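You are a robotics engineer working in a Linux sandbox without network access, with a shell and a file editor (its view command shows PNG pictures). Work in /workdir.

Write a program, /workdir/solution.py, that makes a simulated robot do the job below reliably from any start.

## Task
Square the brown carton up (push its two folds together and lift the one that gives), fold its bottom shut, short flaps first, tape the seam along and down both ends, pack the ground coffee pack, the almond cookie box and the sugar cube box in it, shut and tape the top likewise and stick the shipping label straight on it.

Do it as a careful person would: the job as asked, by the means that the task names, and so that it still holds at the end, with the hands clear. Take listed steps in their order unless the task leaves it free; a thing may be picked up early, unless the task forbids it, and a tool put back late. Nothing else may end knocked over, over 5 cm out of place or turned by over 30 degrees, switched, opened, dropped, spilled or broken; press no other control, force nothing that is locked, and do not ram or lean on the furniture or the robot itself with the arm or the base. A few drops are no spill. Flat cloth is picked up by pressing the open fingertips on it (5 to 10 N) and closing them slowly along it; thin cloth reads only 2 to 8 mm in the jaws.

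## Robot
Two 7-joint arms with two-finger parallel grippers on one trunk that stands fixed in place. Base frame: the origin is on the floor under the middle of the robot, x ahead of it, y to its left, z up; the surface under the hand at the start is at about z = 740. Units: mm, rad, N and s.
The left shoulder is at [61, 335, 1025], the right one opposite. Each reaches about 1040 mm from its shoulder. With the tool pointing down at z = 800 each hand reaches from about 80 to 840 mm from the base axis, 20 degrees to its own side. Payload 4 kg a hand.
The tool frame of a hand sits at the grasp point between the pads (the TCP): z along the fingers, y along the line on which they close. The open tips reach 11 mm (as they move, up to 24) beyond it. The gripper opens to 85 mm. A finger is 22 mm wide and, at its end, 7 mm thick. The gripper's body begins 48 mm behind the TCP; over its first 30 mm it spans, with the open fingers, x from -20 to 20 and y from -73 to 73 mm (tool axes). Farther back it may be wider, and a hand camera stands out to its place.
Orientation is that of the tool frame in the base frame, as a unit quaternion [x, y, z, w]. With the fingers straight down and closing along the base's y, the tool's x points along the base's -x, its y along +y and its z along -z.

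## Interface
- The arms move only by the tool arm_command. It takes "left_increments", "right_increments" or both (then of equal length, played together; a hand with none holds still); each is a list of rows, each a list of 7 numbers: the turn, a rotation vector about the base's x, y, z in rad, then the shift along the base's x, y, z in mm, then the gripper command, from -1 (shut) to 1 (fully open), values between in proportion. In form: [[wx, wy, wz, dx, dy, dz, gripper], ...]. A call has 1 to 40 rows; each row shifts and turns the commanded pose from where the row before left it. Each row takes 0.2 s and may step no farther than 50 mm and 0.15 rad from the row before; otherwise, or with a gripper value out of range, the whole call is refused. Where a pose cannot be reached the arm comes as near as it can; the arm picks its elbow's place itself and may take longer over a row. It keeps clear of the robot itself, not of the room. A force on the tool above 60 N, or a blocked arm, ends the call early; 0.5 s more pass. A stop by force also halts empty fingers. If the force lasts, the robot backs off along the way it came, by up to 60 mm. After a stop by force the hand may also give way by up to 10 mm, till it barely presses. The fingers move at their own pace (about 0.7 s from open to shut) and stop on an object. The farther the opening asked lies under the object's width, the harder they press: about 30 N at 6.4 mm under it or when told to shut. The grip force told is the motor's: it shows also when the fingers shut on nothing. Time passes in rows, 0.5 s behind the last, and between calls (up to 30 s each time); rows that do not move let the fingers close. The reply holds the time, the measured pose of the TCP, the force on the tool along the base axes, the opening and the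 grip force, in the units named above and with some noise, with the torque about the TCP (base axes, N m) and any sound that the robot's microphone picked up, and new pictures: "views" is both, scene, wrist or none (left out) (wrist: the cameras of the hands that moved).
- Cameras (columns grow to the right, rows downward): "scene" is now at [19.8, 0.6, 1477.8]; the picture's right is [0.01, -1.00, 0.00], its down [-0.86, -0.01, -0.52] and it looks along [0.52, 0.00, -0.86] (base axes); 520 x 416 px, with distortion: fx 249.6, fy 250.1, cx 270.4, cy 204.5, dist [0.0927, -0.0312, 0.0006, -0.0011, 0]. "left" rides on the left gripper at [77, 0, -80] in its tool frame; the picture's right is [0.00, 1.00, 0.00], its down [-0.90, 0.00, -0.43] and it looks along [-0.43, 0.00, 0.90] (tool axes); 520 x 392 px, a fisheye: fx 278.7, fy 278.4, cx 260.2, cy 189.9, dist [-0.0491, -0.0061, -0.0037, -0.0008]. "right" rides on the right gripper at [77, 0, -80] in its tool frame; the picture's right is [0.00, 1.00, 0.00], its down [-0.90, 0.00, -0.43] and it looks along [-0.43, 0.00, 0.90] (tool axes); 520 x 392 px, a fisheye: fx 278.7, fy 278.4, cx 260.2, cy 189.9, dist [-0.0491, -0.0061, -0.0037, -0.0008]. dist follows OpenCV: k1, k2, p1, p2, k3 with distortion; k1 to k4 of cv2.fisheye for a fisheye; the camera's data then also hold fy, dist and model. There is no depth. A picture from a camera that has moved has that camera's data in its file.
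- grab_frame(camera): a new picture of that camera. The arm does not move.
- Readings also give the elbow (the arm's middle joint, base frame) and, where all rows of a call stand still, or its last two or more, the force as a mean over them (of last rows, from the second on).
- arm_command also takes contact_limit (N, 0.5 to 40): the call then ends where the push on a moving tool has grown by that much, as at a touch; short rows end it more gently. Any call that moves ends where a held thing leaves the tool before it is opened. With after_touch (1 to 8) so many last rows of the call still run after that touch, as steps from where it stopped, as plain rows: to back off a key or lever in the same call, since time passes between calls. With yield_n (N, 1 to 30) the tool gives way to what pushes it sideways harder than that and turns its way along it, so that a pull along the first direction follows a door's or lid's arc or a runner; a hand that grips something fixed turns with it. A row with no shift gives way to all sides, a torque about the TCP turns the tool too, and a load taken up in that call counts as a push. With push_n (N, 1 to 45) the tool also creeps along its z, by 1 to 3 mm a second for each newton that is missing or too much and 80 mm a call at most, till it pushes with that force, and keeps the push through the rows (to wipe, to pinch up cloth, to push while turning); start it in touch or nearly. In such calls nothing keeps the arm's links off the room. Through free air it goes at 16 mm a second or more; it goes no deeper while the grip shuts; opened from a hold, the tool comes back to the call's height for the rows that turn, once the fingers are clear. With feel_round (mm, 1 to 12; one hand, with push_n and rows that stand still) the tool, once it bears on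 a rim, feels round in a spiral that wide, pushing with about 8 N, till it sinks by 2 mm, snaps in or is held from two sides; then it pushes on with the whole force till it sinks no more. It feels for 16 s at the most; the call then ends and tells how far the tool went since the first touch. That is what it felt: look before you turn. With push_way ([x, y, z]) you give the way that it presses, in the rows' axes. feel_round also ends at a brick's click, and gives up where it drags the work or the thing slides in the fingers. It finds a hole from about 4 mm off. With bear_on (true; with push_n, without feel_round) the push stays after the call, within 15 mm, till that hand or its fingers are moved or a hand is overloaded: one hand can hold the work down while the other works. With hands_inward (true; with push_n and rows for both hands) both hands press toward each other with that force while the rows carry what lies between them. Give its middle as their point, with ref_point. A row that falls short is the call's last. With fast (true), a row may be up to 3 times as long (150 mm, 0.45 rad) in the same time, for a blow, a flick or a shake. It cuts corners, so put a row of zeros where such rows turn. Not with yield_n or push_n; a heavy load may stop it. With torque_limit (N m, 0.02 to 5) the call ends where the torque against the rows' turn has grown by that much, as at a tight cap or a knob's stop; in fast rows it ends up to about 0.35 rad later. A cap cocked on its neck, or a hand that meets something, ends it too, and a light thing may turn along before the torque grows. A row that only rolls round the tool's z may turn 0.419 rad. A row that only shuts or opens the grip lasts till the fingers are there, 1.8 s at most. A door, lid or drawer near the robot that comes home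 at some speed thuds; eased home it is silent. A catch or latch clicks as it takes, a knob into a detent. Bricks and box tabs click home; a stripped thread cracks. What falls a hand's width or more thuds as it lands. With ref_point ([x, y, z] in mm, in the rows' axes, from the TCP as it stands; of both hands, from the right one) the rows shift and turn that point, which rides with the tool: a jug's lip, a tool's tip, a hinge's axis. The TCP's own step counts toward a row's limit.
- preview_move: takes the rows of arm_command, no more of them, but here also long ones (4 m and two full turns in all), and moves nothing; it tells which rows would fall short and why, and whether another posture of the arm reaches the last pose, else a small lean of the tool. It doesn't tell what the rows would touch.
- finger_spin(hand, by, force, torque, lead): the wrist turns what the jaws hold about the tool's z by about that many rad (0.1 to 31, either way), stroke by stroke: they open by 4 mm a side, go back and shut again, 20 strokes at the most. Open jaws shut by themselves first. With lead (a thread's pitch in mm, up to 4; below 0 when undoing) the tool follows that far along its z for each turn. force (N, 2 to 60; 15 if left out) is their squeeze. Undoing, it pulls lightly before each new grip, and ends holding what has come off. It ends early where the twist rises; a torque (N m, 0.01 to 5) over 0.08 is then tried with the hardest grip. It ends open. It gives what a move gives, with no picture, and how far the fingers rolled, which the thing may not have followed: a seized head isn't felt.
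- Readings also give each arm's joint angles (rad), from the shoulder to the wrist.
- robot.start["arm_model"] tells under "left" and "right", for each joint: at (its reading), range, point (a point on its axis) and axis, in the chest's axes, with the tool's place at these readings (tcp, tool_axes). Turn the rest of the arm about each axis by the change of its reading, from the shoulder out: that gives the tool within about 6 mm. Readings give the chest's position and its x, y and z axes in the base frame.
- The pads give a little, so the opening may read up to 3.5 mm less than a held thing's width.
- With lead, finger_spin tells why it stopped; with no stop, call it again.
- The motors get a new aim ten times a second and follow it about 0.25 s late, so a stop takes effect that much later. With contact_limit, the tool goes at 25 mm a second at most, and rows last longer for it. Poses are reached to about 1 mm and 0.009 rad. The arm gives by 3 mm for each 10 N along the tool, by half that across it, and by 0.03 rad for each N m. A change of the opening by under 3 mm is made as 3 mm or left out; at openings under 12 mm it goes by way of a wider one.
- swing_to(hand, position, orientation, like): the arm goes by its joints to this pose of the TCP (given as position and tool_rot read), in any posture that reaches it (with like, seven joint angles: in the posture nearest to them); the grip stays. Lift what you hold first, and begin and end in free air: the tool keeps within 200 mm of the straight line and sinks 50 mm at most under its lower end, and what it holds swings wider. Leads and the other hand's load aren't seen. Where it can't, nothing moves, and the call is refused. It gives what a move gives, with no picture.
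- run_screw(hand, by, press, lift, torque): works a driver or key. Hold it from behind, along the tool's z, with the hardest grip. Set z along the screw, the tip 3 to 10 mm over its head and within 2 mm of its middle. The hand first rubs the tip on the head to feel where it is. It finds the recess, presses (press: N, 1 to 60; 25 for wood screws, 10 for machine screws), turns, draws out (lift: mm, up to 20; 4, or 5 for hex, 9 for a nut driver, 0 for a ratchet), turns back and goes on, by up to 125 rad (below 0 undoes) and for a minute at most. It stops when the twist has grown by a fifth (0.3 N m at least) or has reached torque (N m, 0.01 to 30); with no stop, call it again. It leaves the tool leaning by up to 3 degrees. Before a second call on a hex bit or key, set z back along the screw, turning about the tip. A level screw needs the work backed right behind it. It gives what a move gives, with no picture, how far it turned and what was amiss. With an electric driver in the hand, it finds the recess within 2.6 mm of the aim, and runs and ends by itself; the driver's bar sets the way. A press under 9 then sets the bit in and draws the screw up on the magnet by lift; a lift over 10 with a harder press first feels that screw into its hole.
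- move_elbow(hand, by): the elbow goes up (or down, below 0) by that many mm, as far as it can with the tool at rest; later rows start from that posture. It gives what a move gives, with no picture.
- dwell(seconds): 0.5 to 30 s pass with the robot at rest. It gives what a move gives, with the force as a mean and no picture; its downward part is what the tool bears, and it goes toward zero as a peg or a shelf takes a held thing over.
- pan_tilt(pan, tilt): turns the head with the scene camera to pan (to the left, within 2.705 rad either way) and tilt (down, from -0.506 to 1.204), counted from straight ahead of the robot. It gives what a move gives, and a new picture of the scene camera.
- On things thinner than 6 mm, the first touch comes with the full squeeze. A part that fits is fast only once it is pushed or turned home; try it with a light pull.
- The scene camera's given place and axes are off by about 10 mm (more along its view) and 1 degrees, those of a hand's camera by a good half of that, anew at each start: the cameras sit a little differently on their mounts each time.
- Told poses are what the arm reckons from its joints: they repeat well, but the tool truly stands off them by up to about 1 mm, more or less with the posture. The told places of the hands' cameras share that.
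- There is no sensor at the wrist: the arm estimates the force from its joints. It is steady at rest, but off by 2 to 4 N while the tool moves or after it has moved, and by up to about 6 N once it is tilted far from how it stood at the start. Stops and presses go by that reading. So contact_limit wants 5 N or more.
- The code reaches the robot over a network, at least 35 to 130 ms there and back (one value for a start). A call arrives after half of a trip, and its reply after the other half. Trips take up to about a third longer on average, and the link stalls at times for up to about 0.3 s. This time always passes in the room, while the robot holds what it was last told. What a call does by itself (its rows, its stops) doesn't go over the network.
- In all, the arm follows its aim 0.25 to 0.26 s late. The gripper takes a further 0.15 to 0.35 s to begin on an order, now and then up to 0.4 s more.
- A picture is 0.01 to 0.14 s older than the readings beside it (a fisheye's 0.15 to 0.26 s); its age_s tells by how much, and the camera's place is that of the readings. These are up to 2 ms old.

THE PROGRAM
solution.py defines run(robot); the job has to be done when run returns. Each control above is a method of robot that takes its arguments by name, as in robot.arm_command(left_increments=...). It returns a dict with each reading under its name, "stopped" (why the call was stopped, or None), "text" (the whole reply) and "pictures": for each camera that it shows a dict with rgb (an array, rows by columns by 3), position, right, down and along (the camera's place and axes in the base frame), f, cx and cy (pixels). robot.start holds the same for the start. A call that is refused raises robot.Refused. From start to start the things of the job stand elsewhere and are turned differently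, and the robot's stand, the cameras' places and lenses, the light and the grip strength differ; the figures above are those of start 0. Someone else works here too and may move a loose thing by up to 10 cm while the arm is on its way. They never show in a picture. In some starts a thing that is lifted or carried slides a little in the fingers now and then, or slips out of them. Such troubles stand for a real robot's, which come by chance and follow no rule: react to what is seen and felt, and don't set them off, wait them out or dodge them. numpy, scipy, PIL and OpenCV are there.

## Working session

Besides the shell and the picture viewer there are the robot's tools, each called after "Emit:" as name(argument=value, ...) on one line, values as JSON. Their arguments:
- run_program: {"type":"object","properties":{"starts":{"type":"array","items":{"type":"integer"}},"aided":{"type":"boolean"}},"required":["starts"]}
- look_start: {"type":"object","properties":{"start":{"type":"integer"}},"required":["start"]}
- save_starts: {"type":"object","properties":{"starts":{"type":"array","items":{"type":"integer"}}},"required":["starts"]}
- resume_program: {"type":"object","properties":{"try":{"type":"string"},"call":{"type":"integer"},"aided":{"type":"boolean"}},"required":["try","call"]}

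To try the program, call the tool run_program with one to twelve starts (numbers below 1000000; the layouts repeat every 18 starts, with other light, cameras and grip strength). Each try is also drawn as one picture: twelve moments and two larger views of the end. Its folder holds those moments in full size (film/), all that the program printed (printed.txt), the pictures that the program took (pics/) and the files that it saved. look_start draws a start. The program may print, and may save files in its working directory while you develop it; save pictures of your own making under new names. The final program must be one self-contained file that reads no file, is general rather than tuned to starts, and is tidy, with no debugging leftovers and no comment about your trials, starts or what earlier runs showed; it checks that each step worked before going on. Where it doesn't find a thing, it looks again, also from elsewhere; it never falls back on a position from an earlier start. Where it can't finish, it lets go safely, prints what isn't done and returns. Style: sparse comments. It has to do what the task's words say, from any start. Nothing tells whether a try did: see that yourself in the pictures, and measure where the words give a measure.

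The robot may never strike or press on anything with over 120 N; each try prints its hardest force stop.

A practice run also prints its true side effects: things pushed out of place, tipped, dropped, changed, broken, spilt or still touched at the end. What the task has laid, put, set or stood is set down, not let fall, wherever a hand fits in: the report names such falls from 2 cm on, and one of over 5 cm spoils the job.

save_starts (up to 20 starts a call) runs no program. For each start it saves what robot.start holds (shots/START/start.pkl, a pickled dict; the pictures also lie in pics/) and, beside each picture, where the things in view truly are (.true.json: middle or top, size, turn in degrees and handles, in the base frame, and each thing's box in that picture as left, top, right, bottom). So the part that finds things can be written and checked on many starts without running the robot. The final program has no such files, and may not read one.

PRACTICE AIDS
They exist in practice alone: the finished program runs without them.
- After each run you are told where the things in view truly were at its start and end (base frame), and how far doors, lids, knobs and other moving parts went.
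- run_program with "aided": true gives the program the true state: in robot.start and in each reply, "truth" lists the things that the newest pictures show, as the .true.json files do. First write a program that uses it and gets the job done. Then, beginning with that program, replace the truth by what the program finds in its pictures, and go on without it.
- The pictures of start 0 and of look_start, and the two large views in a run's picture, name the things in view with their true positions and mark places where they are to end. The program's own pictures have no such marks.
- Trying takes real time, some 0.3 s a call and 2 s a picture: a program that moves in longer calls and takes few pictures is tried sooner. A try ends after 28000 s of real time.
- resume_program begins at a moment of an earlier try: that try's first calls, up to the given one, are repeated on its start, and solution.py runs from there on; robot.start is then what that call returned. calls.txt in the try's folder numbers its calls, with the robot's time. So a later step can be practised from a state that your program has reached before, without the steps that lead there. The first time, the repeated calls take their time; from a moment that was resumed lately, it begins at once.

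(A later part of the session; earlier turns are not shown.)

```bash
cd /workdir; cat src/00_base.py src/05_dbg.py src/40_cam.py src/42_looks.py
```

```text
"""Sets up a flat carton, tapes its bottom, packs three goods, tapes its top and labels it. Units: mm, degrees, N."""
import contextlib
import copy
import itertools
import math
import re

import cv2
import numpy as np
from scipy.optimize import least_squares, minimize
from scipy.spatial import ConvexHull
from scipy.spatial.transform import Rotation as Rot

X, Y, Z = np.eye(3)
HANDS = ("left", "right")
SIDE, OTHER = {"left": 1, "right": -1}, {"left": "right", "right": "left"}
SHOULDER = {h: np.array([61.0, 335 * s, 1025]) for h, s in SIDE.items()}
TABLE, SAFE, STRETCH = 740.0, 1030.0, 732.0


class Trouble(Exception):
    """A step didn't work."""


class Slipped(Trouble):
    """The held thing left the hand."""


class Short(Trouble):
    """The arm fell short of a pose."""


def vec(*a):
    return np.array(a, float)


def norm(v):
    return float(np.linalg.norm(v))


def unit(v):
    return np.asarray(v, float) / norm(v)


def cosd(a):
    return math.cos(math.radians(a))


def sind(a):
    return math.sin(math.radians(a))


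def wrap(a, period=360):
    return (a + period / 2) % period - period / 2


def rot(axis, deg):
    return Rot.from_rotvec(unit(axis) * math.radians(deg)).as_matrix()


def turn_between(a, b):
    return Rot.from_matrix(b @ a.T).as_rotvec()


class Place:
    """A pose on the table."""

    def __init__(self, x, y, yaw):
        c, s = cosd(yaw), sind(yaw)
        self.yaw, self.c, self.R = wrap(yaw), vec(x, y, TABLE), np.array([[c, -s, 0], [s, c, 0], [0, 0, 1]])
        self.e1, self.e2 = self.R[:, 0], self.R[:, 1]

    def at(self, a, b, z=0):
        return self.c + self.R @ (a, b, z)

    def put(self, points):
        return self.c + np.asarray(points, float) @ self.R.T

    def local(self, points):
        return (np.asarray(points, float) - self.c) @ self.R

    def moved(self, a, b, turn=0):
        return Place(*self.at(a, b)[:2], self.yaw + turn)

    def toward(self, other, k):
        return Place(*(self.c + (other.c - self.c) * k)[:2], self.yaw + wrap(other.yaw - self.yaw) * k)


def tool(z, x):
    """Tool axes with the fingers along z and the camera's side towards x."""
    z = unit(z)
    x = unit(np.asarray(x, float) - z * np.dot(x, z))
    return np.column_stack([x, np.cross(z, x), z])


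def tip(opening):
    """How far the fingertips reach beyond the TCP."""
    return math.sqrt(57.5**2 - (opening / 2 - 5.5)**2) - 33


def tips_at(R, point, opening, edge=0):
    """The pose (place, axes, opening) that has the fingertips' middle, or their edge along the tool's x, at point."""
    return np.asarray(point, float) - R @ (edge, 0, tip(opening)), R, opening


def touching(R, point, n, opening):
    """The pose in which the fingertips, pushing along n, just touch the plane through point."""
    return tips_at(R, point - n * (11 * abs(R[:, 0] @ n) + (opening / 2 + 7) * abs(R[:, 1] @ n)), opening)


def within_reach(h, point, R):
    """The axes R of a hand that points down, leaned towards its shoulder as far as it must to reach point."""
    way = (point - SHOULDER[h]) * (1, 1, 0)
    most = math.sqrt(680**2 - (point[2] - 755)**2)
    return rot(np.cross(way, Z), np.clip((norm(way) - most) / 4.5, 0, 40)) @ R


def reaching(h, pose):
    return pose[0], within_reach(h, pose[0], pose[1]), pose[2]


def shifted(pose, d):
    return (pose[0] + d, *pose[1:])


def wrist(h, pose):
    """The wrist's place, seen from the shoulder."""
    return pose[0] - pose[1][:, 2] * 310 - SHOULDER[h]


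def first_within(h, poses, least, most):
    """The first of the poses that has the wrist that far from the shoulder, else the last."""
    return next((pose for pose in poses if least < norm(wrist(h, pose)) < most), poses[-1])


def raised(h, pose, z):
    """The pose lifted to that height, and drawn towards the shoulder if the arm is too short for it."""
    if pose[0][2] >= z:
        return pose
    pose = shifted(pose, Z * (z - pose[0][2]))
    way, up = wrist(h, pose) * (1, 1, 0), wrist(h, pose)[2]
    return shifted(pose, -unit(way) * max(0, norm(way) - math.sqrt(720**2 - up**2)))


FORWARD = tool(-Z, X)

import json, pickle, base64, sys, os, time, traceback
LOG, SEEN = open("log.txt", "w"), open("seen.jsonl", "w")
MOCK = [float(os.environ["MOCK_DROOP"])] if "MOCK_DROOP" in os.environ else None
RESUME, UNTIL, PEEK = None, 99, True
INSPECT = False
KNOWN, START = None, [-1]
np.set_printoptions(precision=2, suppress=True)


def dbg(*a):
    print(*a, file=LOG, flush=True)


class Counter:
    def __init__(self, robot):
        self.robot, self.start, self.Refused, self.calls = robot, robot.start, robot.Refused, 0

    def __getattr__(self, name):
        def call(**k):
            self.calls += 1
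            COUNT[0] = self.calls
            return getattr(self.robot, name)(**k)
        return call


COUNT, JOB = [0], [None]


def dbg_robot(robot):
    pic = robot.start["pictures"]["scene"]
    START[0] = KNOWN["F"].get("%.2f%.2f" % (pic["cx"], pic["f"]), -1)
    return Counter(robot)


def dbg_where():
    f = sys._getframe()
    while f and not (isinstance(f.f_locals.get("self"), Job) and f.f_code.co_name not in ("<lambda>", "park", "overlook", "roll", "lay")):
        f = f.f_back
    return "%s:%d" % (f.f_code.co_name, f.f_lineno) if f else ""


def dbg_call(b):
    r = b.last
    s = "#%d %s t=%.0f" % (COUNT[0], dbg_where(), r["t"])
    for h in HANDS:
        s += " |%s %s F%s w%.0f" % (h[0], ",".join("%.0f" % x for x in b.p[h]), ",".join("%.0f" % x for x in b.force[h]), b.width[h])
    if r.get("heard"):
        s += " heard=%s" % r["heard"]
    if r.get("stopped"):
        s += " STOP " + r["stopped"][11:].replace("the force on the tool changed by as much as was asked; the commanded pose now lies on the row's line, as far along as the tool got", "touch")
    dbg(s)
    dbg("        q", " | ".join(",".join("%.2f" % x for x in b.q[h]) + " e" + ",".join("%.0f" % x for x in r[h + "_elbow"]) + " g%.0f" % r[h + "_grip_force"] for h in HANDS))
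    for line in r["text"].split("\n"):
        if "out of reach" in line:
            dbg("   SHORT", line.replace("out of reach, approached as far as the arm can", "")[:200])


TRUTH = {}


def dbg_tag():
    f, names = sys._getframe(1), []
    while f:
        if isinstance(f.f_locals.get("self"), (Job, Eyes)) and f.f_code.co_name not in ("grab", "view", "see", "<lambda>", "<listcomp>", "<genexpr>"):
            names.append(f.f_code.co_name + (" " + f.f_locals["name"] if not names and isinstance(f.f_locals.get("name"), str) else ""))
        f = f.f_back
    return "<".join(names[:3])


def dbg_truth(r, tag, cam, bot=None):
    T = {t["name"].replace("brown carton ", ""): t for t in r.get("truth", [])}
    TRUTH.update({n: (COUNT[0], t) for n, t in T.items()})
    if not MOCK:
        job = JOB[0]
        extra = {"opening": bot.width.get(cam), "box": job and job.box and [*job.box.c[:2], job.box.yaw]} if bot else {}
        print(json.dumps({"call": COUNT[0], "tag": tag, "cam": cam, "truth": T, **extra}), file=SEEN, flush=True)
    return T


def dbg_recent(bot, name):
    def recent():
        return {n: t for n, (c, t) in TRUTH.items() if c >= COUNT[0] - 2}
    if name not in recent() and TRUTH and PEEK:
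        dbg_truth(bot.robot.grab_frame(camera="scene"), "peek truth", "scene")
    return recent()


def dbg_found(bot, name, place, q, *more):
    T = true_place(name, {n: t for n, (c, t) in TRUTH.items() if c >= COUNT[0] - 2 or name in ("leaflet", "flat carton")})
    dbg("   found", name, place and "%.0f %.0f %.1f" % (*place.c[:2], place.yaw), "q %.2f" % q, *("%.1f" % m for m in more),
        T and place and "ERR %.1f %.1f %.1f" % (*T.local(place.c)[:2], wrap(place.yaw - T.yaw, 180)) or "")


def dbg_carton(bot, guess, x, q):
    T = dbg_recent(bot, "brown carton")
    box, p = true_box(T, len(x) == 4 and T.get("brown carton", {}).get("tilt", 0) > 45 and T["brown carton"]["tilt"] < 135), Place(*x[:3])
    dbg("   carton q %.2f moved %.1f %.1f %.1f" % (q, *guess.local(p.c)[:2], p.yaw - guess.yaw), np.round(x[3:]), box and "ERR %.1f %.1f %.1f" % (*box.local(p.c)[:2], wrap(p.yaw - box.yaw, 90)) or "")
    if T:
        dbg_line(T, "seen")


def dbg_held(bot, h, name, x, q):
    t = dbg_recent(bot, name).get(name)
    p, R, _ = grasp_pose(Place(0, 0, 0), GOODS[name])
    dbg("   held", name, "q %.2f" % q, np.round(x, 1), "TRUE %s tilt %s" % (np.round(R @ (bot.R[h].T @ (vec(*t["centre"]) - bot.p[h])) + p - Z * (TABLE + GOODS[name][2] / 2), 1), t["tilt"]) if t else "")


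def dbg_gun(bot, gun, q):
    t, s = dbg_recent(bot, "red tape gun").get("red tape gun"), ""
    if t:
        R, p = bot.R["right"], bot.p["right"]
        c, h = R.T @ (vec(*t["centre"]) - p), R.T @ (vec(*t["handles"][0]) - p)
        droop = math.degrees(math.atan2((c - h)[2], (c - h)[0]))
        s = "TRUE %.1f %s" % (droop, np.round(-Gun(droop=droop).R @ c, 1))
    dbg("   gun droop %.1f q %.2f" % (gun.droop, q), np.round(gun.p, 1), s)


def dbg_line(T, tag):
    c = T.get("brown carton")
    s = "   T %s " % tag + ("c=%s yaw=%s tilt=%s " % (",".join("%.0f" % x for x in c["centre"]), c["yaw"], c["tilt"]) if c else "")
    s += " ".join("%s=%.0f" % ("".join(w[0] for w in n.split()[:2]), t["now"]) for n, t in sorted(T.items()) if "now" in t)
    if c and tag.startswith(("stow", "open", "label", "shut")):
        box = true_box(T)
        for n, t in T.items():
            if (n in GOODS or n == "shipping label") and norm(box.local(t["centre"])[:2]) < 130:
                s += " %s@%s,%d,%d" % (n.split()[1], ",".join("%.0f" % x for x in box.local(t["centre"])), wrap(t["yaw"] - box.yaw - 90, 180), t["tilt"])
    dbg(s)


def dbg_peek(b, tag, cam="scene"):
    if PEEK and not MOCK and (TRUTH or tag == "failed"):
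        T = dbg_truth(b.robot.grab_frame(camera=cam), "peek " + tag, cam)
        if T:
            dbg_line(T, tag)


def dbg_roller(b, gun, box, mark):
    A = b.R["right"] @ gun.R.T
    p = box.local(b.p["right"] + A @ (ROLLER - gun.p))
    dbg("   roller %.1f %.1f %.1f lean %.1f  aim %.1f %.1f  F %s" % (*p, math.degrees(math.atan2(-A[:, 0] @ box.e1, -A[2, 0])), mark[0], mark[1], np.round(b.force["right"] @ box.R, 1)))


def dbg_inspect(job, rim):
    if MOCK or not INSPECT:
        return
    b, box = job.bot, job.box
    job.park("right")
    for R, eye in ((tool(-Z + box.e1 * 1.0, box.e1), box.at(-220, 0, rim + 200)), (tool(-Z - box.e1 * 0.1, box.e1), box.at(250, 0, rim + 130))):
        p = eye - R @ (77, 0, -80)
        try:
            b.travel({"right": [(p, R, 85)]}, settle=1)
        except Trouble:
            pass
        dbg_peek(b, "inspect", "right")


def dbg_route(b, routes, paths):
    pass


def dbg_stage(job, k, name):
    JOB[0] = job
    if RESUME:
        state = pickle.loads(base64.b64decode(RESUME))
        if k < state["k"]:
            return True
        if k == state["k"]:
            job.bot.robot.calls = COUNT[0] = state["calls"]
            job.places = {n: Place(*v) for n, v in state["places"].items()}
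            job.box = state["box"] and Place(*state["box"])
            job.depth = ground({n: Place(*v) for n, v in state["first"].items()})
            job.first = state["first"]
            job.bot.aim, job.bot.grip = state["aim"], state["grip"]
            job.eyes.__dict__.update(state["eyes"])
            job.eyes.samples = {h: [0] * 9 for h in HANDS}
    flat = {n: (*p.c[:2], p.yaw) for n, p in job.places.items()}
    if k == 1:
        job.first = flat
    state = dict(k=k, calls=COUNT[0], places=flat, box=job.box and (*job.box.c[:2], job.box.yaw), first=getattr(job, "first", None),
                 aim=job.bot.aim, grip=job.bot.grip, eyes={a: v for a, v in job.eyes.__dict__.items() if a in ("error", "cast")})
    with open("stage%d.txt" % k, "w") as f:
        f.write(base64.b64encode(pickle.dumps(state)).decode())
    dbg("== %d %s  call %d t=%.0f" % (k, name, COUNT[0], job.bot.last["t"]), job.box and "box %.0f %.0f %.1f" % (*job.box.c[:2], job.box.yaw) or "")
    return k >= UNTIL


def dbg_end(job):
    if not MOCK:
        dbg_peek(job.bot, "end")


def dbg_fail(job, trouble):
    dbg("FAILED", trouble, "|", " ".join("%s:%d" % (f.name, f.lineno) for f in traceback.extract_tb(trouble.__traceback__)))
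    dbg_peek(job.bot, "failed")
    for h in HANDS:
        dbg_peek(job.bot, "failed", h)


LENS, LENS_AXES = vec(77, 0, -80), tool((-0.43, 0, 0.9027), Y)


def climb(score, x, steps, sizes=(1, 0.3)):
    """Where the score is greatest near x."""
    x = np.asarray(x, float)
    for size in sizes:
        simplex = x + size * np.vstack([0 * x, np.diag(steps)])
        x = minimize(lambda v: -score(v), x, method="Nelder-Mead", options={"initial_simplex": simplex, "xatol": 0.1, "fatol": np.inf}).x
    return x


def paint(canvas, uv, value=1):
    cv2.fillConvexPoly(canvas, cv2.convexHull(np.round(np.clip(uv, -3e4, 3e4) * 16).astype(np.int32)), value, cv2.LINE_8, 4)


class View:
    """A picture with the camera that took it."""

    def __init__(self, pic):
        self.rgb = np.asarray(pic["rgb"])
        self.eye = vec(*pic["position"])
        self.axes = Rot.from_matrix(np.column_stack([pic["right"], pic["down"], pic["along"]])).as_matrix()
        self.f, self.c = vec(pic["f"], pic.get("fy", pic["f"])), vec(pic["cx"], pic["cy"])
        self.k, self.fisheye = np.append(pic.get("dist", []), np.zeros(5)), pic.get("model") == "fisheye"
        self.tool = self.axes @ LENS_AXES.T
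        self.tcp = self.eye - self.tool @ LENS
        self.maps = {}

    def mounted(self, error):
        """The view with its camera shifted (mm) and turned about the fingertips (degrees), both in its own axes."""
        view, pivot = copy.copy(self), (vec(0, 0, 8) - LENS) @ LENS_AXES
        view.axes = self.axes @ cv2.Rodrigues(np.radians(error[3:]))[0]
        view.eye = self.eye + self.axes @ (error[:3] + pivot) - view.axes @ pivot
        return view

    def project(self, points):
        x, y, z = np.moveaxis((points - self.eye) @ self.axes, -1, 0)
        k = self.k
        if self.fisheye:
            r = np.maximum(np.hypot(x, y), 1e-9)
            t = np.minimum(np.arctan2(r, z), 1.5)
            s = t * (1 + t**2 * (k[0] + t**2 * (k[1] + t**2 * (k[2] + t**2 * k[3])))) / r
            return np.stack([x * s, y * s], -1) * self.f + self.c
        x, y = x / np.maximum(z, 1e-3), y / np.maximum(z, 1e-3)
        r = np.minimum(x * x + y * y, 2.6)
        s = 1 + r * (k[0] + r * (k[1] + r * k[4]))
        return np.stack([x * s + 2 * k[2] * x * y + k[3] * (r + 2 * x * x), y * s + k[2] * (r + 2 * y * y) + 2 * k[3] * x * y], -1) * self.f + self.c

    def sample(self, points, image):
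        uv = np.atleast_2d(self.project(points).astype(np.float32).T).T
        return cv2.remap(image, uv[..., 0], uv[..., 1], cv2.INTER_LINEAR).reshape(points.shape[:-1] + image.shape[2:])

    def hues(self):
        """Red over green, green over blue and the brightness, as logarithms."""
        r, g, b = np.log(cv2.GaussianBlur(self.rgb.astype(np.float32), (0, 0), 0.7) + 6).transpose(2, 0, 1)
        return r - g, g - b, np.maximum(np.maximum(r, g), b)

    def cast(self):
        """The hue in which this camera shows the steel table."""
        u, w, light = (self.sample(Place(0, 0, 0).put(filled(380, 850, -450, 100, 0, 6)), m) for m in self.hues())
        grey = (np.abs(u - 0.05) < 0.11) & (np.abs(w - 0.07) < 0.13) & (light > 4.6) & (light < 5.48)
        return (float(np.median(u[grey])), float(np.median(w[grey]))) if grey.sum() > 50 else (0.06, 0.09)

    def classify(self, cast, opening=None):
        """Maps that tell from -1 to 1 whether a pixel is of a kind; they are 0 where the hand's own fingers are."""
        u, w, light = self.hues()
        unclipped = np.clip((5.55 - light) / 0.06, 0, 1)
        u, w = u - cast[0] * unclipped, w - cast[1] * unclipped
        least, chroma = np.minimum.reduce, np.hypot(u, w)
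        ink = cv2.morphologyEx(light, cv2.MORPH_BLACKHAT, np.ones((21, 21), np.uint8))
        maps = {"red": (u - 1.2 * np.abs(w) - 0.12) / 0.1, "yellow": least([w - 1.7 * u - 0.1, w - np.interp(light, (4.7, 5.3), (0.62, 0.27))]) / 0.1, "blue": (-u - w - 0.22) / 0.12,
                "orange": least([(u + w - 0.66) / 0.1, (w - 0.7 * u) / 0.08, (3 * u - w) / 0.08]),
                "brown": least([(u - 0.095) / 0.04, (w - 0.11) / 0.06, (w - 0.6 * u) / 0.05, (2.6 * u - w) / 0.05]),
                "black": least([(4.6 - light) / 0.25, (0.3 - chroma) / 0.1]), "white": least([(light - 5.1) / 0.2, (0.18 - chroma) / 0.06]),
                "ink": (ink - 0.3) / 0.2, "any": 1 + 0 * u}
        for kind in ("red", "yellow", "blue"):
            maps[kind] = np.maximum(maps[kind], np.clip((light - 5.25) / 0.2, 0, 0.7) - 1)
        seen = np.ones(u.shape, np.float32)
        if self.fisheye:
            seen[np.hypot(*(np.indices(u.shape).T - self.c[::-1]).T) > 262] = 0
            for part in finger_parts(opening):
                paint(seen, self.project(self.tcp + part @ self.tool.T), 0)
        self.maps = {kind: np.clip(m, -1, 1) * seen for kind, m in maps.items()}
        return self


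def finger_parts(opening):
    w, z = opening / 2, tip(opening)
    pad = np.vstack([block(-13, 11, w - 0.7, w + 8, z - 42, z - 1), block(-10, 8, w, w + 14, z - 42, z - 5)])
    link = np.vstack([block(-15, 15, w + 2, w + 36, z - 52, z - 41), block(-17, 17, 0, min(72, w + 60), -75, -68)])
    return [part * (1, s, 1) for part in (pad, link) for s in (1, -1)]


def mount_error(views):
    """How a hand's camera sits off its told place, from the outline of the open fingertips."""
    view, bright = views[0], np.max([v.rgb.max(2) for v in views], 0).astype(np.float32)
    edges = (((10, 44.5, 8.8), (10, 49, 8.8), Z), ((10, 50.3, 7), (10, 50.3, 2), Y), ((6, 42.1, 9), (-8, 42.4, 9), -Y), ((-12, 43.5, 5), (-12, 43.4, -16), -Y))
    rim = np.vstack([np.linspace(a, b, 10) * (1, s, 1) for a, b, _ in edges for s in (1, -1)]) @ view.tool.T + view.tcp
    out = np.repeat([n * (1, s, 1) for _, _, n in edges for s in (1, -1)], 10, 0) @ view.tool.T

    def error(x):
        return vec(*x[:3], 0, 0, x[3])

    def contrast(x, width):
        outside, inside = view.mounted(error(x)).sample(np.array([rim + out * width, rim - out * width]), bright)
        return float(np.tanh((outside - inside) / 120).mean())
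    x = max(itertools.product(*[range(-18, 19, 3)] * 3, [0]), key=lambda x: contrast(x, 2.5))
    for width in (2, 1, 0.5):
        x = climb(lambda x: contrast(x, width), x, (1.5, 1.5, 1.5, 0.7))
    return error(x)


class Sight:
    """A view's maps around some points, redrawn as a plain pinhole picture, in which convex parts can be tried."""

    def __init__(self, view, points, coarse=1):
        self.eye, self.axes = view.eye, tool(points.mean(0) - view.eye, view.axes[:, 0])
        self.f, self.corner = view.f[0] / coarse, 0
        uv = np.clip(self.project(points), -1.6 * self.f, 1.6 * self.f)
        self.corner, self.size = uv.min(0), np.ptp(uv, axis=0).astype(int) + 2
        pixels = (np.indices(self.size).T + self.corner) / self.f
        rays = self.eye + np.dstack([pixels, np.ones(self.size[::-1])]) @ self.axes.T
        uv = view.project(rays).astype(np.float32)
        self.maps = {kind: cv2.remap(cv2.blur(m, (coarse | 1,) * 2), uv, None, cv2.INTER_LINEAR) for kind, m in view.maps.items()}

    def project(self, points):
        q = (points - self.eye) @ self.axes
        return q[:, :2] / np.maximum(q[:, 2:], 1) * self.f - self.corner

    def score(self, parts):
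        """How well the parts (kind, weight, points), the later before the earlier, agree with the picture; their area in view; their whole area."""
        shapes = [self.project(points) for _, _, points in parts]
        uv = np.vstack(shapes)
        (a, b), (c, d) = np.clip(uv.min(0), 0, self.size - 1).astype(int), np.clip(uv.max(0) + 2, 1, self.size).astype(int)
        canvas = np.zeros((d - b, c - a), np.uint8)
        for k, uv in enumerate(shapes):
            paint(canvas, uv - (a, b), k + 1)
        sums = np.zeros(3)
        for k, (kind, weight, _) in enumerate(parts):
            own = canvas == k + 1
            sums += weight * self.maps[kind][b:d, a:c][own].sum(), abs(weight) * self.maps["any"][b:d, a:c][own].sum(), abs(weight) * own.sum()
        return sums


def halo(kind, size, z, middle=0, width=20):
    return kind, -0.5, block(middle - size[0] / 2 - width, middle + size[0] / 2 + width, -size[1] / 2 - width, size[1] / 2 + width, z, z)


def on_leaflet(weight, up, across, height, width):
    return "ink", weight, vec(*[(13 + 0.45 * t, b, 0.89 * t) for t in (up - height / 2, up + height / 2) for b in (across - width / 2, across + width / 2)])


def goods_looks(kind, a, b, c):
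    body = block(-a / 2, a / 2, -b / 2, b / 2, 0, c)
    return [halo(kind, (a, b), c / 2), (kind, 0.5, body), (kind, 2, body[1::2]), (kind, 0.6, block(7 - a / 2, a / 2 - 7, 7 - b / 2, b / 2 - 7, c, c))]


COLOUR = dict(zip(GOODS, ("red", "yellow", "blue")))
LOOKS = {
    "flat carton": [halo("brown", (341, 241), 5, 70.5), ("brown", 1, block(-99, 240, -120.5, 120.5, 2, 10)),
                    *(("ink", 6, block(37, 42, 52 * s, 120 * s, 11, 11)) for s in (1, -1))],
    "tape gun": [("red", 1, block(-152, -26, -27.5, -6.5, 14, 44)), ("orange", 1, drum(36, 10, 54, 5, 53, 24)), ("red", 1, drum(36, 10, 37, 54, 54, 24))],
    "label": [halo("black", (110, 120), 15, 30), ("black", 1, block(-25, 85, -60, 60, 0, 18)), ("black", 1, block(-15, 39, -45, 45, 0, 72)),
              ("any", 0, block(-15, 39, -45, 45, 75, 75)), ("white", 1, block(-50, 50, -29, 29, 75, 75))],
    "leaflet": [*(on_leaflet(-0.5, up, 0, 85, 410) for up in (47, 132, 217)), *(on_leaflet(1, 217, b, 55, 48) for b in (150, 50, -50, -150)),
                *(on_leaflet(1, 132, b, 50, 66) for b in (150, 50, -50)), *(on_leaflet(1, 47, b, 55, 85) for b in (100, -100))],
    **{name: goods_looks(COLOUR[name], *size) for name, size in GOODS.items()},
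}
YAWS = {"flat carton": range(-150, 21, 10), "tape gun": range(0, 360, 10), "label": range(-72, 73, 8), "leaflet": range(-72, 73, 8),
        **{name: range(0, 180, 10) for name in GOODS}}


def tube_looks(lean=8):
    """The squared carton lying on a short wall; it leans to the left."""
    walls = block(-121, 121, -73, 73, 0, 208 * cosd(lean))
    return [halo("brown", (242, 146 + 208 * sind(lean)), 200), ("brown", 1, walls + np.outer(walls[:, 2] - 103, Y * sind(lean)))]


def open_looks(rim, far, near, splay, skew):
    """The open carton; its short flaps stand out by the angles far and near, its long ones by splay, give or take skew."""
    parts = [("brown", 1, block(-104, 104, -74, 74, rim - 60, rim - 2))]
    for out, angle in zip((X, -X, Y, -Y), (far, near, splay + skew, splay - skew)):
        half, away, z = (68, 102, rim - 4) if out[0] else (99, 72, rim)
        axes = np.array([np.cross(Z, out), out * cosd(angle) - Z * sind(angle), Z * cosd(angle) + out * sind(angle)])
        parts.append(("brown", 1, block(-half, half, -2, 2, 0, 70) @ axes + out * away + Z * z))
    return parts


def open_shape(rim, short, splay):
    """What a fit of the open carton needs if its flaps stand out by about those angles."""
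    return lambda *angles: open_looks(rim, *angles), (short, 3 - short / 10), (short, 3 - short / 10), (splay, 3 + abs(splay) / 3), (0, 3)


def shut_looks(top, taped):
    """The shut carton; its seam is a dark line or lies under tape."""
    seam = ("orange", 0.5, block(-104, 104, -24, 24, top, top)) if taped else ("ink", 8, block(-98, 98, -0.8, 0.8, top, top))
    return [halo("brown", (208, 148), top, 0, 12), ("any", 0, block(-108, 108, -78, 78, 0, top - 60)), ("brown", 1, block(-104, 104, -74, 74, top - 90, top)), seam]


def label_looks(z):
    return [halo("white", (100, 58), z, 0, 10), ("white", 1, block(-50, 50, -29, 29, z, z)), ("white", 0.2, block(-45, 45, -25, 25, z, z))]


def placed(parts, place, shear=0):
    return [(kind, weight, place.put(points + np.outer(points[:, 1], X * sind(shear)))) for kind, weight, points in parts]


def match(views, shape, start, steps, margin=30):
    """Refines the numbers in start till the parts shape(numbers) suit the views; gives them, the agreement (up to 1) and the score."""
    start, steps = np.asarray(start, float), np.asarray(steps, float)
    around = (np.vstack([points for _, _, points in shape(start)])[:, None] + margin * block(-1, 1, -1, 1, 0, 0)).reshape(-1, 3)

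    def score(x, least=-1):
        parts = [part for part in shape(x) if part[1] >= least]
        return np.sum([sight.score(parts) for sight in sights], 0)
    x = start
    for coarse in (3, 1):
        sights = [Sight(view, around, coarse) for view in views]
        stiff = 3e-4 * score(start)[1]
        x = climb(lambda x: score(x)[0] - stiff * (((x - start) / steps)**2).sum(), x, steps * coarse / 3)
    total, seen, whole = np.transpose([score(x), score(x, 0)])
    agreement, of_body = total / np.maximum(seen, 0.4 * whole / len(views) + 1)
    return x, min(agreement, 2 * of_body), total[0] / (whole[0] + 1)


def candidates(view, parts, centre, reach, yaws):
    """The few places around centre at which the parts, as seen from above, suit a view best."""
    grid = centre * (1, 1, 0) + Z * TABLE + np.moveaxis(np.mgrid[-reach - 250:reach + 251:5, -reach - 250:reach + 251:5, :1], 0, -1)[:, :, 0]
    plans = [view.sample(grid + Z * (points[:, 2].mean() + points[:, 2].max()) / 2, view.maps[kind]) * weight for kind, weight, points in parts]
    half, found = int(max(np.hypot(*points[:, :2].T).max() for _, _, points in parts) / 5) + 1, []
    for yaw in yaws:
        stencil = np.zeros((2 * half + 1,) * 2, np.uint8)
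        for k, (_, _, points) in enumerate(parts):
            paint(stencil, (points @ rot(Z, yaw).T)[:, 1::-1] / 5 + half, k + 1)
        score = sum(cv2.filter2D(plan, -1, np.float32(stencil == k + 1), borderType=cv2.BORDER_CONSTANT) for k, plan in enumerate(plans))[50:-50, 50:-50]
        i, j = np.unravel_index(score.argmax(), score.shape)
        found.append((-score[i, j], Place(*grid[50 + i, 50 + j, :2], yaw)))
    out = []
    for _, place in sorted(found, key=lambda f: f[0]):
        if all(norm(place.c - p.c) > 40 or abs(wrap(place.yaw - p.yaw)) > 35 for p in out):
            out.append(place)
    return out[:3]


def locate(views, parts, guesses):
    """The fits (agreement, place) of the parts near the guesses, the best first."""
    fits = [match(views, lambda x: placed(parts, Place(*x)), (*g.c[:2], g.yaw), (8, 8, 4)) for g in guesses]
    return [(agreement, Place(*x)) for x, agreement, _ in sorted(fits, key=lambda f: -f[2])]


def gun_in_hand(view):
    """How the gun sits in the hand, from the circles on its roll, and how sharp they are."""
    log = np.log(cv2.GaussianBlur(view.rgb.astype(np.float32), (0, 0), 0.8) + 6)
    circle = vec(*[(cosd(t), sind(t), 0) for t in range(0, 360, 5)])
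    radii, heights = vec(14.1, 36.2, 38.7, 54.3)[:, None, None], vec(3.9, 0, 0, 0)[:, None, None]
    rings = (("red", 28, 1), ("red", 35, 1), ("orange", 41, 1), ("orange", 46, 1), ("orange", 52, 1), ("orange", 57, -0.5))

    def world(x, points):
        return view.tcp + (x[:3] + points @ Gun(droop=x[3]).R) @ view.tool.T

    def colours(x):
        return sum(view.sample(world(x, circle * r), view.maps[kind]).mean() * w for kind, r, w in rings)

    def sharpness(x, width):
        points = world(x, np.array([circle * (radii + w) + Z * heights for w in (-width, width)]))
        inside, outside = view.sample(points.reshape(2, -1, 3), log).reshape(2, 4, -1, 3)
        seen = view.sample(points.reshape(2, -1, 3), view.maps["any"]).min(0).reshape(4, -1) > 0.99
        step = np.vstack([(outside - inside)[:3].sum(-1) * [[-1], [-1], [1]], np.abs(outside - inside)[3].sum(-1)])
        return float(((np.tanh(step / 0.7) * seen).sum(1) / np.maximum(seen.sum(1), 25)).mean())
    fits = []
    for droop in (2, 13, 24, 35):
        x = max(itertools.product(range(48, 105, 5), [-27], range(-40, 61, 5)), key=lambda x: colours(vec(*x, droop)))
        x = climb(lambda x: colours(vec(*x, droop)), x, (3, 2, 3), (1,))
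        fits.append(climb(lambda x: sharpness(x, 1.2), (*x, droop), (2, 1.5, 2, 3)))
    x = max(fits, key=lambda x: sharpness(x, 1.2))
    x = climb(lambda x: sharpness(x, 0.5), x, (0.5, 0.5, 0.5, 1.5))
    return Gun(vec(36.3, 10, 25.5) - Gun(droop=x[3]).R @ x[:3], x[3]), sharpness(x, 0.8)
```

```bash
cd /workdir; cat src/44_eyes.py
```

```text
class Eyes:
    """Finds things in the cameras' pictures. Where a thing isn't seen, the answer is None."""

    def __init__(self, bot):
        self.bot = bot
        self.error, self.cast = {"scene": np.zeros(6)}, {}
        self.samples = {h: [View(bot.last["pictures"][h])] for h in HANDS}
        self.overview, self.rough = None, {}

    def grab(self, cam):
        reply = self.bot.robot.grab_frame(camera=cam)
        dbg_truth(reply, dbg_tag(), cam, self.bot)
        return View(reply["pictures"][cam])

    def calibrate(self, h, view):
        """Learns from the first few pictures of the open hand how its camera sits and how it shows colours."""
        if len(self.samples[h]) < 5 and self.bot.width[h] > 84:
            self.samples[h].append(view)
            self.error[h] = mount_error(self.samples[h])
            self.cast[h] = np.median([v.cast() for v in self.samples[h]], 0)
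            dbg("   mount", h, self.error[h], self.cast[h])

    def view(self, cam):
        view = self.grab(cam)
        if cam in HANDS:
            self.calibrate(cam, view)
        return view.mounted(self.error[cam]).classify(self.cast.setdefault(cam, view.cast()), self.bot.width.get(cam))

    def sightings(self, view, name):
        """Where on the table the head's camera seems to see a thing."""
        centre, reach = (vec(900, -200, 0), 350) if name == "leaflet" else (vec(720, -150, 0), 520)
        return [place for agreement, place in locate([view], LOOKS[name], candidates(view, LOOKS[name], centre, reach, YAWS[name])) if agreement > 0.3]

    def survey(self):
        for h in HANDS:
            self.view(h)
        self.overview = self.view("scene")
        self.rough = {name: place for name in LOOKS for place in self.sightings(self.overview, name)[:1]}
        return dict(self.rough)

    def align(self, places):
        """Corrects the head's camera by the places that the hands' cameras found, and gives the leaflet's place as it then shows."""
        pairs = [(middle(n, self.rough[n]), middle(n, p)) for n, p in places.items() if n in self.rough and n != "leaflet"]
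        rough, exact = np.moveaxis(vec(*pairs) + Z * 25, 1, 0)
        pixels = self.overview.project(rough)

        def misfit(error):
            return np.append((self.overview.mounted(error).project(exact) - pixels) / 0.7, error / (8, 8, 15, 1, 1, 1))
        self.error["scene"] = least_squares(misfit, np.zeros(6), loss="cauchy", f_scale=2).x
        dbg("   scene", self.error["scene"], "%.1f" % np.abs(misfit(self.error["scene"])[:-6]).max())
        return next(iter(self.sightings(self.overview.mounted(self.error["scene"]), "leaflet")), None)

    def search(self, name):
        """Yields the sightings of a thing as the head looks this way and that."""
        for pan, tilt in ((0, 1.03), (-0.5, 0.9), (0.5, 0.9), (0, 0.7)):
            self.bot.read(self.bot.robot.pan_tilt(pan=pan, tilt=tilt), HANDS)
            yield from self.sightings(self.view("scene"), name)[:2]

    def find(self, name, guess, cams):
        """The place of a thing that lies within a good hand's width of the guess."""
        views, parts = [self.view(cam) for cam in cams], LOOKS[name]
        agreement, place = locate(views, parts, [guess, *(c for view in views for c in candidates(view, parts, guess.c, 130, YAWS[name]))])[0]
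        dbg_found(self.bot, name, place, agreement)
        if name in GOODS:
            place = place.moved(0, 0, 180 * round((guess.yaw - place.yaw) / 180))
        return place if agreement > (0.2 if name in GOODS else 0.45) else None

    def carton(self, cam, guess, looks, *free):
        """The carton's place; looks makes its parts from the free numbers, each given as (usual value, spread)."""
        view, (values, spreads) = self.view(cam), np.reshape(free, (-1, 2)).T

        def fit(g):
            return match([view], lambda x: placed(looks(*x[4:]), Place(*x[:3]), x[3]), (*g.c[:2], g.yaw, 0, *values), (8, 8, 4, 2, *spreads), 50)[:2]
        x, agreement = fit(guess)
        if agreement < 0.65:
            others = map(fit, candidates(view, looks(*values), guess.c, 120, guess.yaw + np.arange(-30, 31, 10)))
            x, agreement = max([(x, agreement + 0.05), *others], key=lambda f: f[1])
        dbg_carton(self.bot, guess, x, agreement)
        return Place(*x[:3]) if agreement > 0.45 else None

    def slip(self, h, name):
        """How far one of the goods has slid lengthwise in the hand (tool axes), and how much lower it hangs."""
        view, size = self.view(h), GOODS[name]
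        p, R, _ = grasp_pose(Place(0, 0, 0), size)
        centre = Z * size[2] / 2

        def shape(x):
            moved = [(kind, weight, (points - centre) @ rot(Y, x[3]).T + x[:3] + centre + Z * TABLE) for kind, weight, points in LOOKS[name][1:]]
            return [(kind, weight, view.tcp + (points - p) @ R @ view.tool.T) for kind, weight, points in moved]
        x, agreement, _ = match([view], shape, (0, 0, 0, 0), (8, 1, 3, 5))
        dbg_held(self.bot, h, name, x, agreement)
        return (x[0] * R[0], max(0, size[0] / 2 * abs(sind(x[3])) - x[2])) if agreement > 0.3 else None

    def packed(self, h, name, box):
        """Tells whether the colour of one of the goods shows inside the carton."""
        view = self.view(h)
        area = (view.sample(box.put(filled(-95, 95, -65, 65, 55, 4)), view.maps[COLOUR[name]]) > 0).mean() * 190 * 130
        dbg("   packed %s %.0f" % (name, area))
        return area > 1200

    def taped(self, box, top):
        """Tells whether tape, which has more colour than the card, lies all along the seam under the right hand's camera."""
        view = self.view("right")
        u, w, _ = view.hues()
        on, *beside = (view.sample(box.put(np.linspace((-90, b, top), (90, b, top), 19)), u + w) for b in (0, -45, 45))
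        dbg("   taped", np.percentile(on - np.mean(beside, 0), (0, 20, 50)))
        return np.percentile(on - np.mean(beside, 0), 20) > 0.12

    def label(self, guess, z):
        """The place of the label, which is about z over the table, under the right hand's camera."""
        agreement, place = locate([self.view("right")], label_looks(z), [guess])[0]
        dbg_found(self.bot, "label", place, agreement)
        return place if agreement > 0.18 and norm(place.c - guess.c) < 50 else None

    def gun(self):
        gun, sharpness = gun_in_hand(self.view("right"))
        dbg_gun(self.bot, gun, sharpness)
        return gun if sharpness > 0.55 else None
```

```bash
cd /workdir; sed -n 1,330p src/70_job.py
```

```text
class Job:
    def __init__(self, robot):
        self.bot = Bot(robot)
        self.eyes = Eyes(self.bot)
        self.places, self.box, self.depth = {}, None, None
        self.gun, self.gun_home, self.loaded = None, None, ()

    def others(self, *names):
        return {k: v for k, v in self.places.items() if k not in names}

    def park(self, *hands):
        spots = {h: vec(450, -60 + 440 * SIDE[h], 1060) for h in hands}
        paths = {h: [(p, FORWARD, 85)] for h, p in spots.items() if norm(p - self.bot.p[h]) > 10}
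        if paths:
            self.bot.travel(paths)

    def guesses(self, name):
        """Yields where to look for a thing: where it was, where the head sees it, then all over the table."""
        if name in self.places:
            yield self.places.pop(name)
        self.park(*HANDS)
        for place in self.eyes.search(name):
            yield place
            self.park(*HANDS)
        yield from (Place(x, y, 0) for y in (150, -50, -250, -450) for x in (440, 620, 800))

    def peer(self, name):
        """Measures a thing with a hand's camera from close by, and searches for it if need be."""
        height = 965 if name in (*GOODS, "label") else SAFE + 20
        for guess in self.guesses(name):
            for _ in range(2):
                point = middle(name, guess) + Z * 40
                h = "left" if point[1] > -170 else "right"
                self.park(OTHER[h])
                self.bot.travel({h: [peering_pose(h, point, height)]}, settle=1, strict=False)
                place = self.eyes.find(name, guess, [h])
                if not place:
                    break
                if norm(place.c - guess.c) < 65:
                    self.places[name] = place
                    return
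                guess = place
        raise Trouble("the %s isn't to be found" % name)

    def refind(self, name, cams):
        """Looks at a thing once more; tells whether it still lies where it did."""
        before = self.places.get(name)
        now = before and self.eyes.find(name, before, cams)
        if not now:
            self.peer(name)
            return False
        self.places[name] = now
        return norm(now.c - before.c) < 14 and abs(wrap(now.yaw - before.yaw)) < 6

    def survey(self):
        """Finds all things from the head, then has the hands' cameras look closer."""
        self.park(*HANDS)
        self.places = self.eyes.survey()
        for name in (*GOODS, "label", "tape gun", "flat carton"):
            self.peer(name)
        leaflet = self.eyes.align(self.places) or next(self.eyes.search("leaflet"), None)
        if leaflet:
            self.places["leaflet"] = leaflet
        dbg_found(self.bot, "leaflet", leaflet, 0)
        self.depth = ground(self.places)

    def clear(self):
        """Sets aside those of the goods that lie where the carton has to stand or that it would put out of reach."""
        bot = self.bot
        spot = working_place(bot.arm, self.others("flat carton", *GOODS), self.depth, RIM_UP)
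        for k, (name, size) in enumerate(GOODS.items()):
            place, room = self.places[name], Room({**self.others("flat carton", *list(GOODS)[:k + 1]), "open carton": spot})
            free = Room({"open carton": spot}).gap(place.put(footprint(size))) > 40
            if free and (grasping(bot.arm, room, place, size) or dragging(bot.arm, room, self.depth, place, size)):
                continue
            for _ in range(3):
                try:
                    h = self.pick(name)
                    goal = spare_place(bot.arm, h, Room({**self.others(name), "open carton": spot}), self.depth, size)
                    dbg("   aside", name, h, goal.c, goal.yaw)
                    self.put_down(h, name, grasp_pose(goal, size), 130)
                    self.places[name] = goal
                    self.refind(name, [h])
                    break
                except Slipped:
                    self.withdraw()
                    self.peer(name)

    def slide(self, goal):
        """Drags the flat carton under the fingertips of both hands."""
        bot, flat = self.bot, self.places["flat carton"]
        turn = wrap(-90 - flat.toward(goal, 0.5).yaw)

        def way(h, z):
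            return [press_pose(h, slide_place(self.places["flat carton"], goal, k), turn, z) for k in np.linspace(0, 1, 6)]
        bot.travel({h: way(h, 110)[:1] + way(h, 6) for h in HANDS}, 880, settle=1)
        if not self.refind("flat carton", HANDS):
            return
        bot.both(lambda h: way(h, 25)[:1], step=30)
        bot.both(lambda h: way(h, 5.5)[:1], step=6, settle=1)
        bot.both(lambda h: way(h, 5.5), step=18, turn=0.08, settle=1)
        bot.both(lambda h: way(h, 110)[-1:], settle=1)
        self.places["flat carton"] = goal
        self.refind("flat carton", HANDS)

    def take_folds(self, high):
        """Brings the fingertips against both folds, higher than their creases by high, and gives the carton's place as they feel it."""
        bot = self.bot
        for _ in range(6):
            flat = self.places["flat carton"]
            goal = squaring_place(bot.arm, self.places)
            if goal is not flat:
                self.slide(goal)
                continue

            def folds(h, z=0, gap=8):
                flat = self.places["flat carton"]
                return shifted(lifter_pose(flat, 0, 200 + gap) if h == "left" else blocker_pose(flat, 17, gap + 1), Z * (z + high[h]))
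            ways = opening_paths(flat)
            bot.travel({h: [folds(h, 85), folds(h), *ways[h][::4], ways[h][-1]] for h in HANDS}, 870, settle=1)
            if not self.refind("flat carton", HANDS):
                continue
            bot.both(lambda h: [folds(h, 62)])
            down = not bot.both(lambda h: [folds(h)], step=8, touch=12) and all(bot.p[h][2] < folds(h)[0][2] + 3 for h in HANDS)
            if down and bot.both(lambda h: [folds(h, 0, -9)], step=4, touch=8):
                flat = self.places["flat carton"]
                return flat.moved(np.mean([(bot.p[h] - folds(h, 0, 0)[0]) @ flat.e1 for h in HANDS]), 0)
            bot.both(lambda h: [shifted(bot.pose(h), Z * 90)])
        raise Trouble("the flat carton can't be taken by its folds")

    def open_folds(self):
        """Pushes the folds together and lifts the left one. If it doesn't give, they are taken anew at other heights."""
        bot = self.bot
        for high in ((0, 0), (-1.2, 1), (0.8, -1.2), (-1.2, -1.2), (0.8, 1)):
            high = dict(zip(HANDS, high))
            flat = self.take_folds(high)
            ways = {h: [shifted(pose, Z * high[h]) for pose in way] for h, way in opening_paths(flat).items()}
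            bot.both(lambda h: ways[h][:11], step=25, settle=1)
            dbg("   give %.1f" % bot.give())
            dbg_peek(bot, "half")
            if -3 < bot.give() < 20:
                bot.both(lambda h: opening_paths(flat)[h][11:], step=25, settle=1, strict=False)
                return flat
            bot.both(lambda h: ways[h][10::-1], step=25)
            bot.both(lambda h: [shifted(ways[h][0], Z * z - flat.e1 * SIDE[h] * 16) for z in (0, 90)], step=25)
        raise Trouble("the flat carton doesn't give")

    def open_tube(self):
        """Opens the carton into a tube and bends that past upright so that it stays open."""
        bot, flat = self.bot, self.open_folds()
        dbg_peek(bot, "open")
        bot.go("right", bending_pose(flat, 105, 35), bending_pose(flat, 105, 10), step=40)
        bot.go("right", *(bending_pose(flat, a) for a in (105, 109, 114)), step=8)
        dbg_peek(bot, "taken")
        bot.play({"left": [shifted(bot.pose("left"), Z * 30 - flat.e1 * 60)], "right": [bending_pose(flat, a) for a in (120, 125, 129)]}, step=20, settle=1)
        dbg_peek(bot, "bent")
        bot.wait(12)
        bot.go("right", *(bending_pose(flat, a) for a in range(125, 99, -5)), bending_pose(flat, 94, 8), bending_pose(flat, 92, 45), step=14)
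        dbg_peek(bot, "free")
        return flat.moved(170 - SHOVE, 0, 90)

    def square(self):
        for _ in range(3):
            self.box = self.open_tube()
            self.overlook(208)
            if self.shows("right", tube_looks):
                del self.places["flat carton"]
                return
            self.peer("flat carton")
        raise Trouble("the carton doesn't stay squared up")

    def overlook(self, top):
        """Brings the right hand's camera over the carton; the left hand waits beside it."""
        p = self.bot.p["left"]
        aside = vec(430, max(p[1], self.box.c[1] + 270), max(p[2], 1000))
        self.bot.travel({"right": [overlook_pose(self.box, top)], "left": [(aside, FORWARD, 85)]}, 1000, settle=1)

    def shows(self, cam, looks, *free):
        """Tells whether the carton looks like that, at once or from another place, and keeps where it was seen."""
        box = self.eyes.carton(cam, self.box, looks, *free)
        if not box and cam == "right":
            self.bot.shift(cam, Z * 60 - self.box.e1 * 50, settle=1, strict=False)
        box = box or self.eyes.carton(cam if cam == "right" else "scene", self.box, looks, *free)
        self.box = box or self.box
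        return bool(box)

    def see(self, cam, state, looks, *free):
        if not self.shows(cam, looks, *free):
            raise Trouble("the carton isn't " + state)

    def see_open(self, rim, splay):
        self.overlook(rim + 70)
        self.see("right", "standing open", *open_shape(rim, 0, splay))

    def taped(self, top):
        self.overlook(top)
        return self.shows("right", lambda: shut_looks(top, True)) and self.eyes.taped(self.box, top)

    def carry(self, path, down):
        """Takes the carton between both hands along path(hand, gap) and sets it down at down(hand, lift, gap)."""
        bot = self.bot
        bot.travel({h: [shifted(path(h, 45)[0], Z * 60), *path(h, -6)[::3], down(h, 0, -6), down(h, 60, 45)] for h in HANDS})
        bot.both(lambda h: path(h, 45)[:1] + path(h, 22)[:1], settle=3)
        free = dict(bot.force)
        for gap in (-6, -10, -14):
            bot.both(lambda h: path(h, gap)[:1], step=6, settle=3)
            squeeze = np.mean([(bot.force[h] - free[h]) @ self.box.e2 * SIDE[h] for h in HANDS])
            dbg("   squeeze %.1f at %d" % (squeeze, gap))
            if squeeze > 6:
                break
        else:
            raise Trouble("the hands don't hold the carton")
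        ways, self.loaded = {h: path(h, gap) + [down(h, 12, gap)] for h in HANDS}, HANDS
        for k in range(0, len(ways["left"]), 5):
            bot.both(lambda h: ways[h][k:k + 5], step=22, turn=0.1, settle=1)
            dbg("   give %.1f" % bot.give())
            if MOCK and not dbg("   mock"): continue
            if bot.give() < 3 and not bot.last["stopped"]:
                raise Slipped("the carton slipped from between the hands")
        dbg_peek(bot, "over")
        bot.both(lambda h: [down(h, -2, gap)], step=4, settle=1)
        self.loaded = ()
        dbg_peek(bot, "set")
        bot.both(lambda h: [shifted(bot.pose(h), down(h, 0, 8)[0] - down(h, 0, gap)[0])], step=8)
        bot.both(lambda h: [down(h, 25, 30), down(h, 130, 60)], step=35)

    def stand(self):
        """Squares the tube between the hands and stands it bottom up."""
        tube, spot = self.box, working_place(self.bot.arm, self.places, self.depth, RIM_DOWN)
        self.carry(lambda h, gap: standing_path(h, tube, spot, gap), lambda h, lift, gap: clamp_pose(h, spot, 121 + lift, 180, gap, *STAND_HOLD))
        self.box = spot
        self.see_open(RIM_DOWN, 0)

    def flip(self):
        box, spot = self.box, working_place(self.bot.arm, self.places, self.depth, RIM_UP)
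        self.carry(lambda h, gap: flipping_path(h, box, spot, gap), lambda h, lift, gap: clamp_pose(h, spot, 55 + lift, 0, gap, *FLIP_HOLD))
        self.box = spot
        self.see_open(RIM_UP, 0)

    def turn(self, spot):
        """Moves the upright carton to another place."""
        box = self.box
        self.carry(lambda h, gap: [clamp_pose(h, box.toward(spot, k), 55 + lift, 0, gap, *FLIP_HOLD) for k, lift in ((0, 0), (0, 12), (0.5, 12))],
                   lambda h, lift, gap: clamp_pose(h, spot, 55 + lift, 0, gap, *FLIP_HOLD))
        self.box = spot
        if not self.taped(RIM_UP + 4):
            raise Trouble("the carton isn't standing shut")

    def spread(self, rim, angle):
        """Bends the long flaps outward: their creases give, and there is room for a hand."""
        bot, flaps = self.bot, spread_flaps(self.box, rim)
        bot.travel({h: [shifted(f.pose(0, 8), Z * 60 - f.out * 50), f.pose(0, 8), f.pose(angle)] for h, f in flaps.items()}, TABLE + rim + 144)
        bot.both(lambda h: [shifted(flaps[h].pose(0, 8), Z * 50), flaps[h].pose(0, 8)], step=20)
        bot.both(lambda h: [flaps[h].pose(a) for a in np.linspace(0, angle, 6)], step=14, settle=angle // 14)
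        dbg_peek(bot, "spread")
        bot.both(lambda h: [flaps[h].pose(0.7 * angle), flaps[h].pose(0.4 * angle), shifted(flaps[h].pose(0.35 * angle), Z * 80)], step=25)
        self.see_open(rim, 0.45 * angle)

    def fold_short(self, rim, splay):
        """Folds both short flaps at once, then holds them down with the open right hand."""
        bot, box = self.bot, self.box
        short, long = short_flaps(box, rim), long_flaps(box, rim)
        ways = {h: [shifted(f.pose(0, 22), Z * 50), f.pose(0, 22), f.pose(120), *long[h].approach(splay), long[h].pose(90)] for h, f in short.items()}
        bot.travel(ways, TABLE + rim + 120)
        bot.both(lambda h: [short[h].pose(0, 22)], step=25)
        bot.both(lambda h: [short[h].pose(a) for a in range(0, 121, 15)], step=14, settle=12)
        dbg_peek(bot, "short")
        off = {h: [f.pose(70), shifted(f.pose(60), Z * 75)] for h, f in short.items()}
        bot.play({"left": off["left"] + long["left"].approach(splay)[:1], "right": off["right"] + [holding_pose(box, rim, 135)]}, step=40, settle=1)
        self.see("right", "standing with its short flaps folded", *open_shape(rim, -60, splay * 2 / 3))
        bot.play({"left": long_flaps(self.box, rim)["left"].approach(splay), "right": [holding_pose(self.box, rim, 70)]}, step=40)
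        bot.go("right", holding_pose(self.box, rim, 0), step=14, settle=1)
        dbg_peek(bot, "pressed")

    def shut(self, rim, splay):
        """Folds the short flaps, then the long ones, which stand out by up to splay; the left hand stays on the seam."""
        self.fold_short(rim, splay)
        bot, box = self.bot, self.box
        long = long_flaps(box, rim)

        def fold(h):
            return [long[h].pose(a) for a in range(-splay, 91, 15)] + [long[h].pose(90, -3 - 5 * (h == "left"))]
        bot.go("left", *fold("left"), step=16, settle=1)
        dbg_peek(bot, "long 1")
        bot.go("right", holding_pose(box, rim, 115), *long["right"].approach(splay))
        bot.go("right", *fold("right"), step=16, settle=6)
        dbg_peek(bot, "long 2")
        off = {h: [f.pose(60), shifted(f.pose(45), Z * 40)] for h, f in long.items()}
        bot.play(off)
        self.hold_seam(rim)

    def hold_seam(self, rim):
        """Presses both long flaps, which have sprung back a little, shut with the left hand, which stays there."""
        self.overlook(rim + 45)
        self.see("right", "standing with its flaps folded", *open_shape(rim, -88, -53))
        bot, box = self.bot, self.box
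        onto, span = span_approach(box, rim), span_pose(box, rim)
        bot.travel({"right": [(box.at(0, -230, rim + 150), FORWARD, 60)]})
        bot.travel({"left": [*onto, span, side_pose(box, rim)]}, 1000)
        bot.go("left", onto[1], settle=2)
        free = bot.force["left"][2]
        bot.go("left", shifted(span, Z * 20), shifted(span, -Z * 15), step=12, settle=3)
        bot.shift("left", Z * np.clip((bot.force["left"][2] - free - 24) / 2, -8, 5), settle=3)
        dbg_peek(bot, "span %.1f" % (bot.force["left"][2] - free))
        if not 10 < bot.force["left"][2] - free < 40:
            raise Trouble("the flaps don't shut")
        self.see("left", "shut", lambda: shut_looks(rim + 4, False))

    def fetch_gun(self):
        bot = self.bot

        def grip(z):
            gun = self.places["tape gun"]
            return gun.at(*GUN_GRIP[:2], 29 + GUN_GRIP[2] + z), gun.R @ FORWARD, 55
        for _ in range(5):
            bot.travel({"right": [grip(110), grip(0), grip(250)]}, 960, settle=1)
            if not self.refind("tape gun", ["right"]):
                continue
            bot.go("right", grip(50))
            if not bot.go("right", grip(0), step=8, touch=15) and 16 < bot.jaws("right", 0, 6) < 28:
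                self.gun_home = self.gun_home or self.places["tape gun"]
                bot.go("right", (*grip(150)[:2], 0), step=35, settle=2)
                if bot.width["right"] > 10:
                    self.gun = self.eyes.gun()
                    if self.gun:
                        return
                    bot.go("right", (*grip(0)[:2], 0), step=10, settle=1)
            bot.jaws("right", 55)
```

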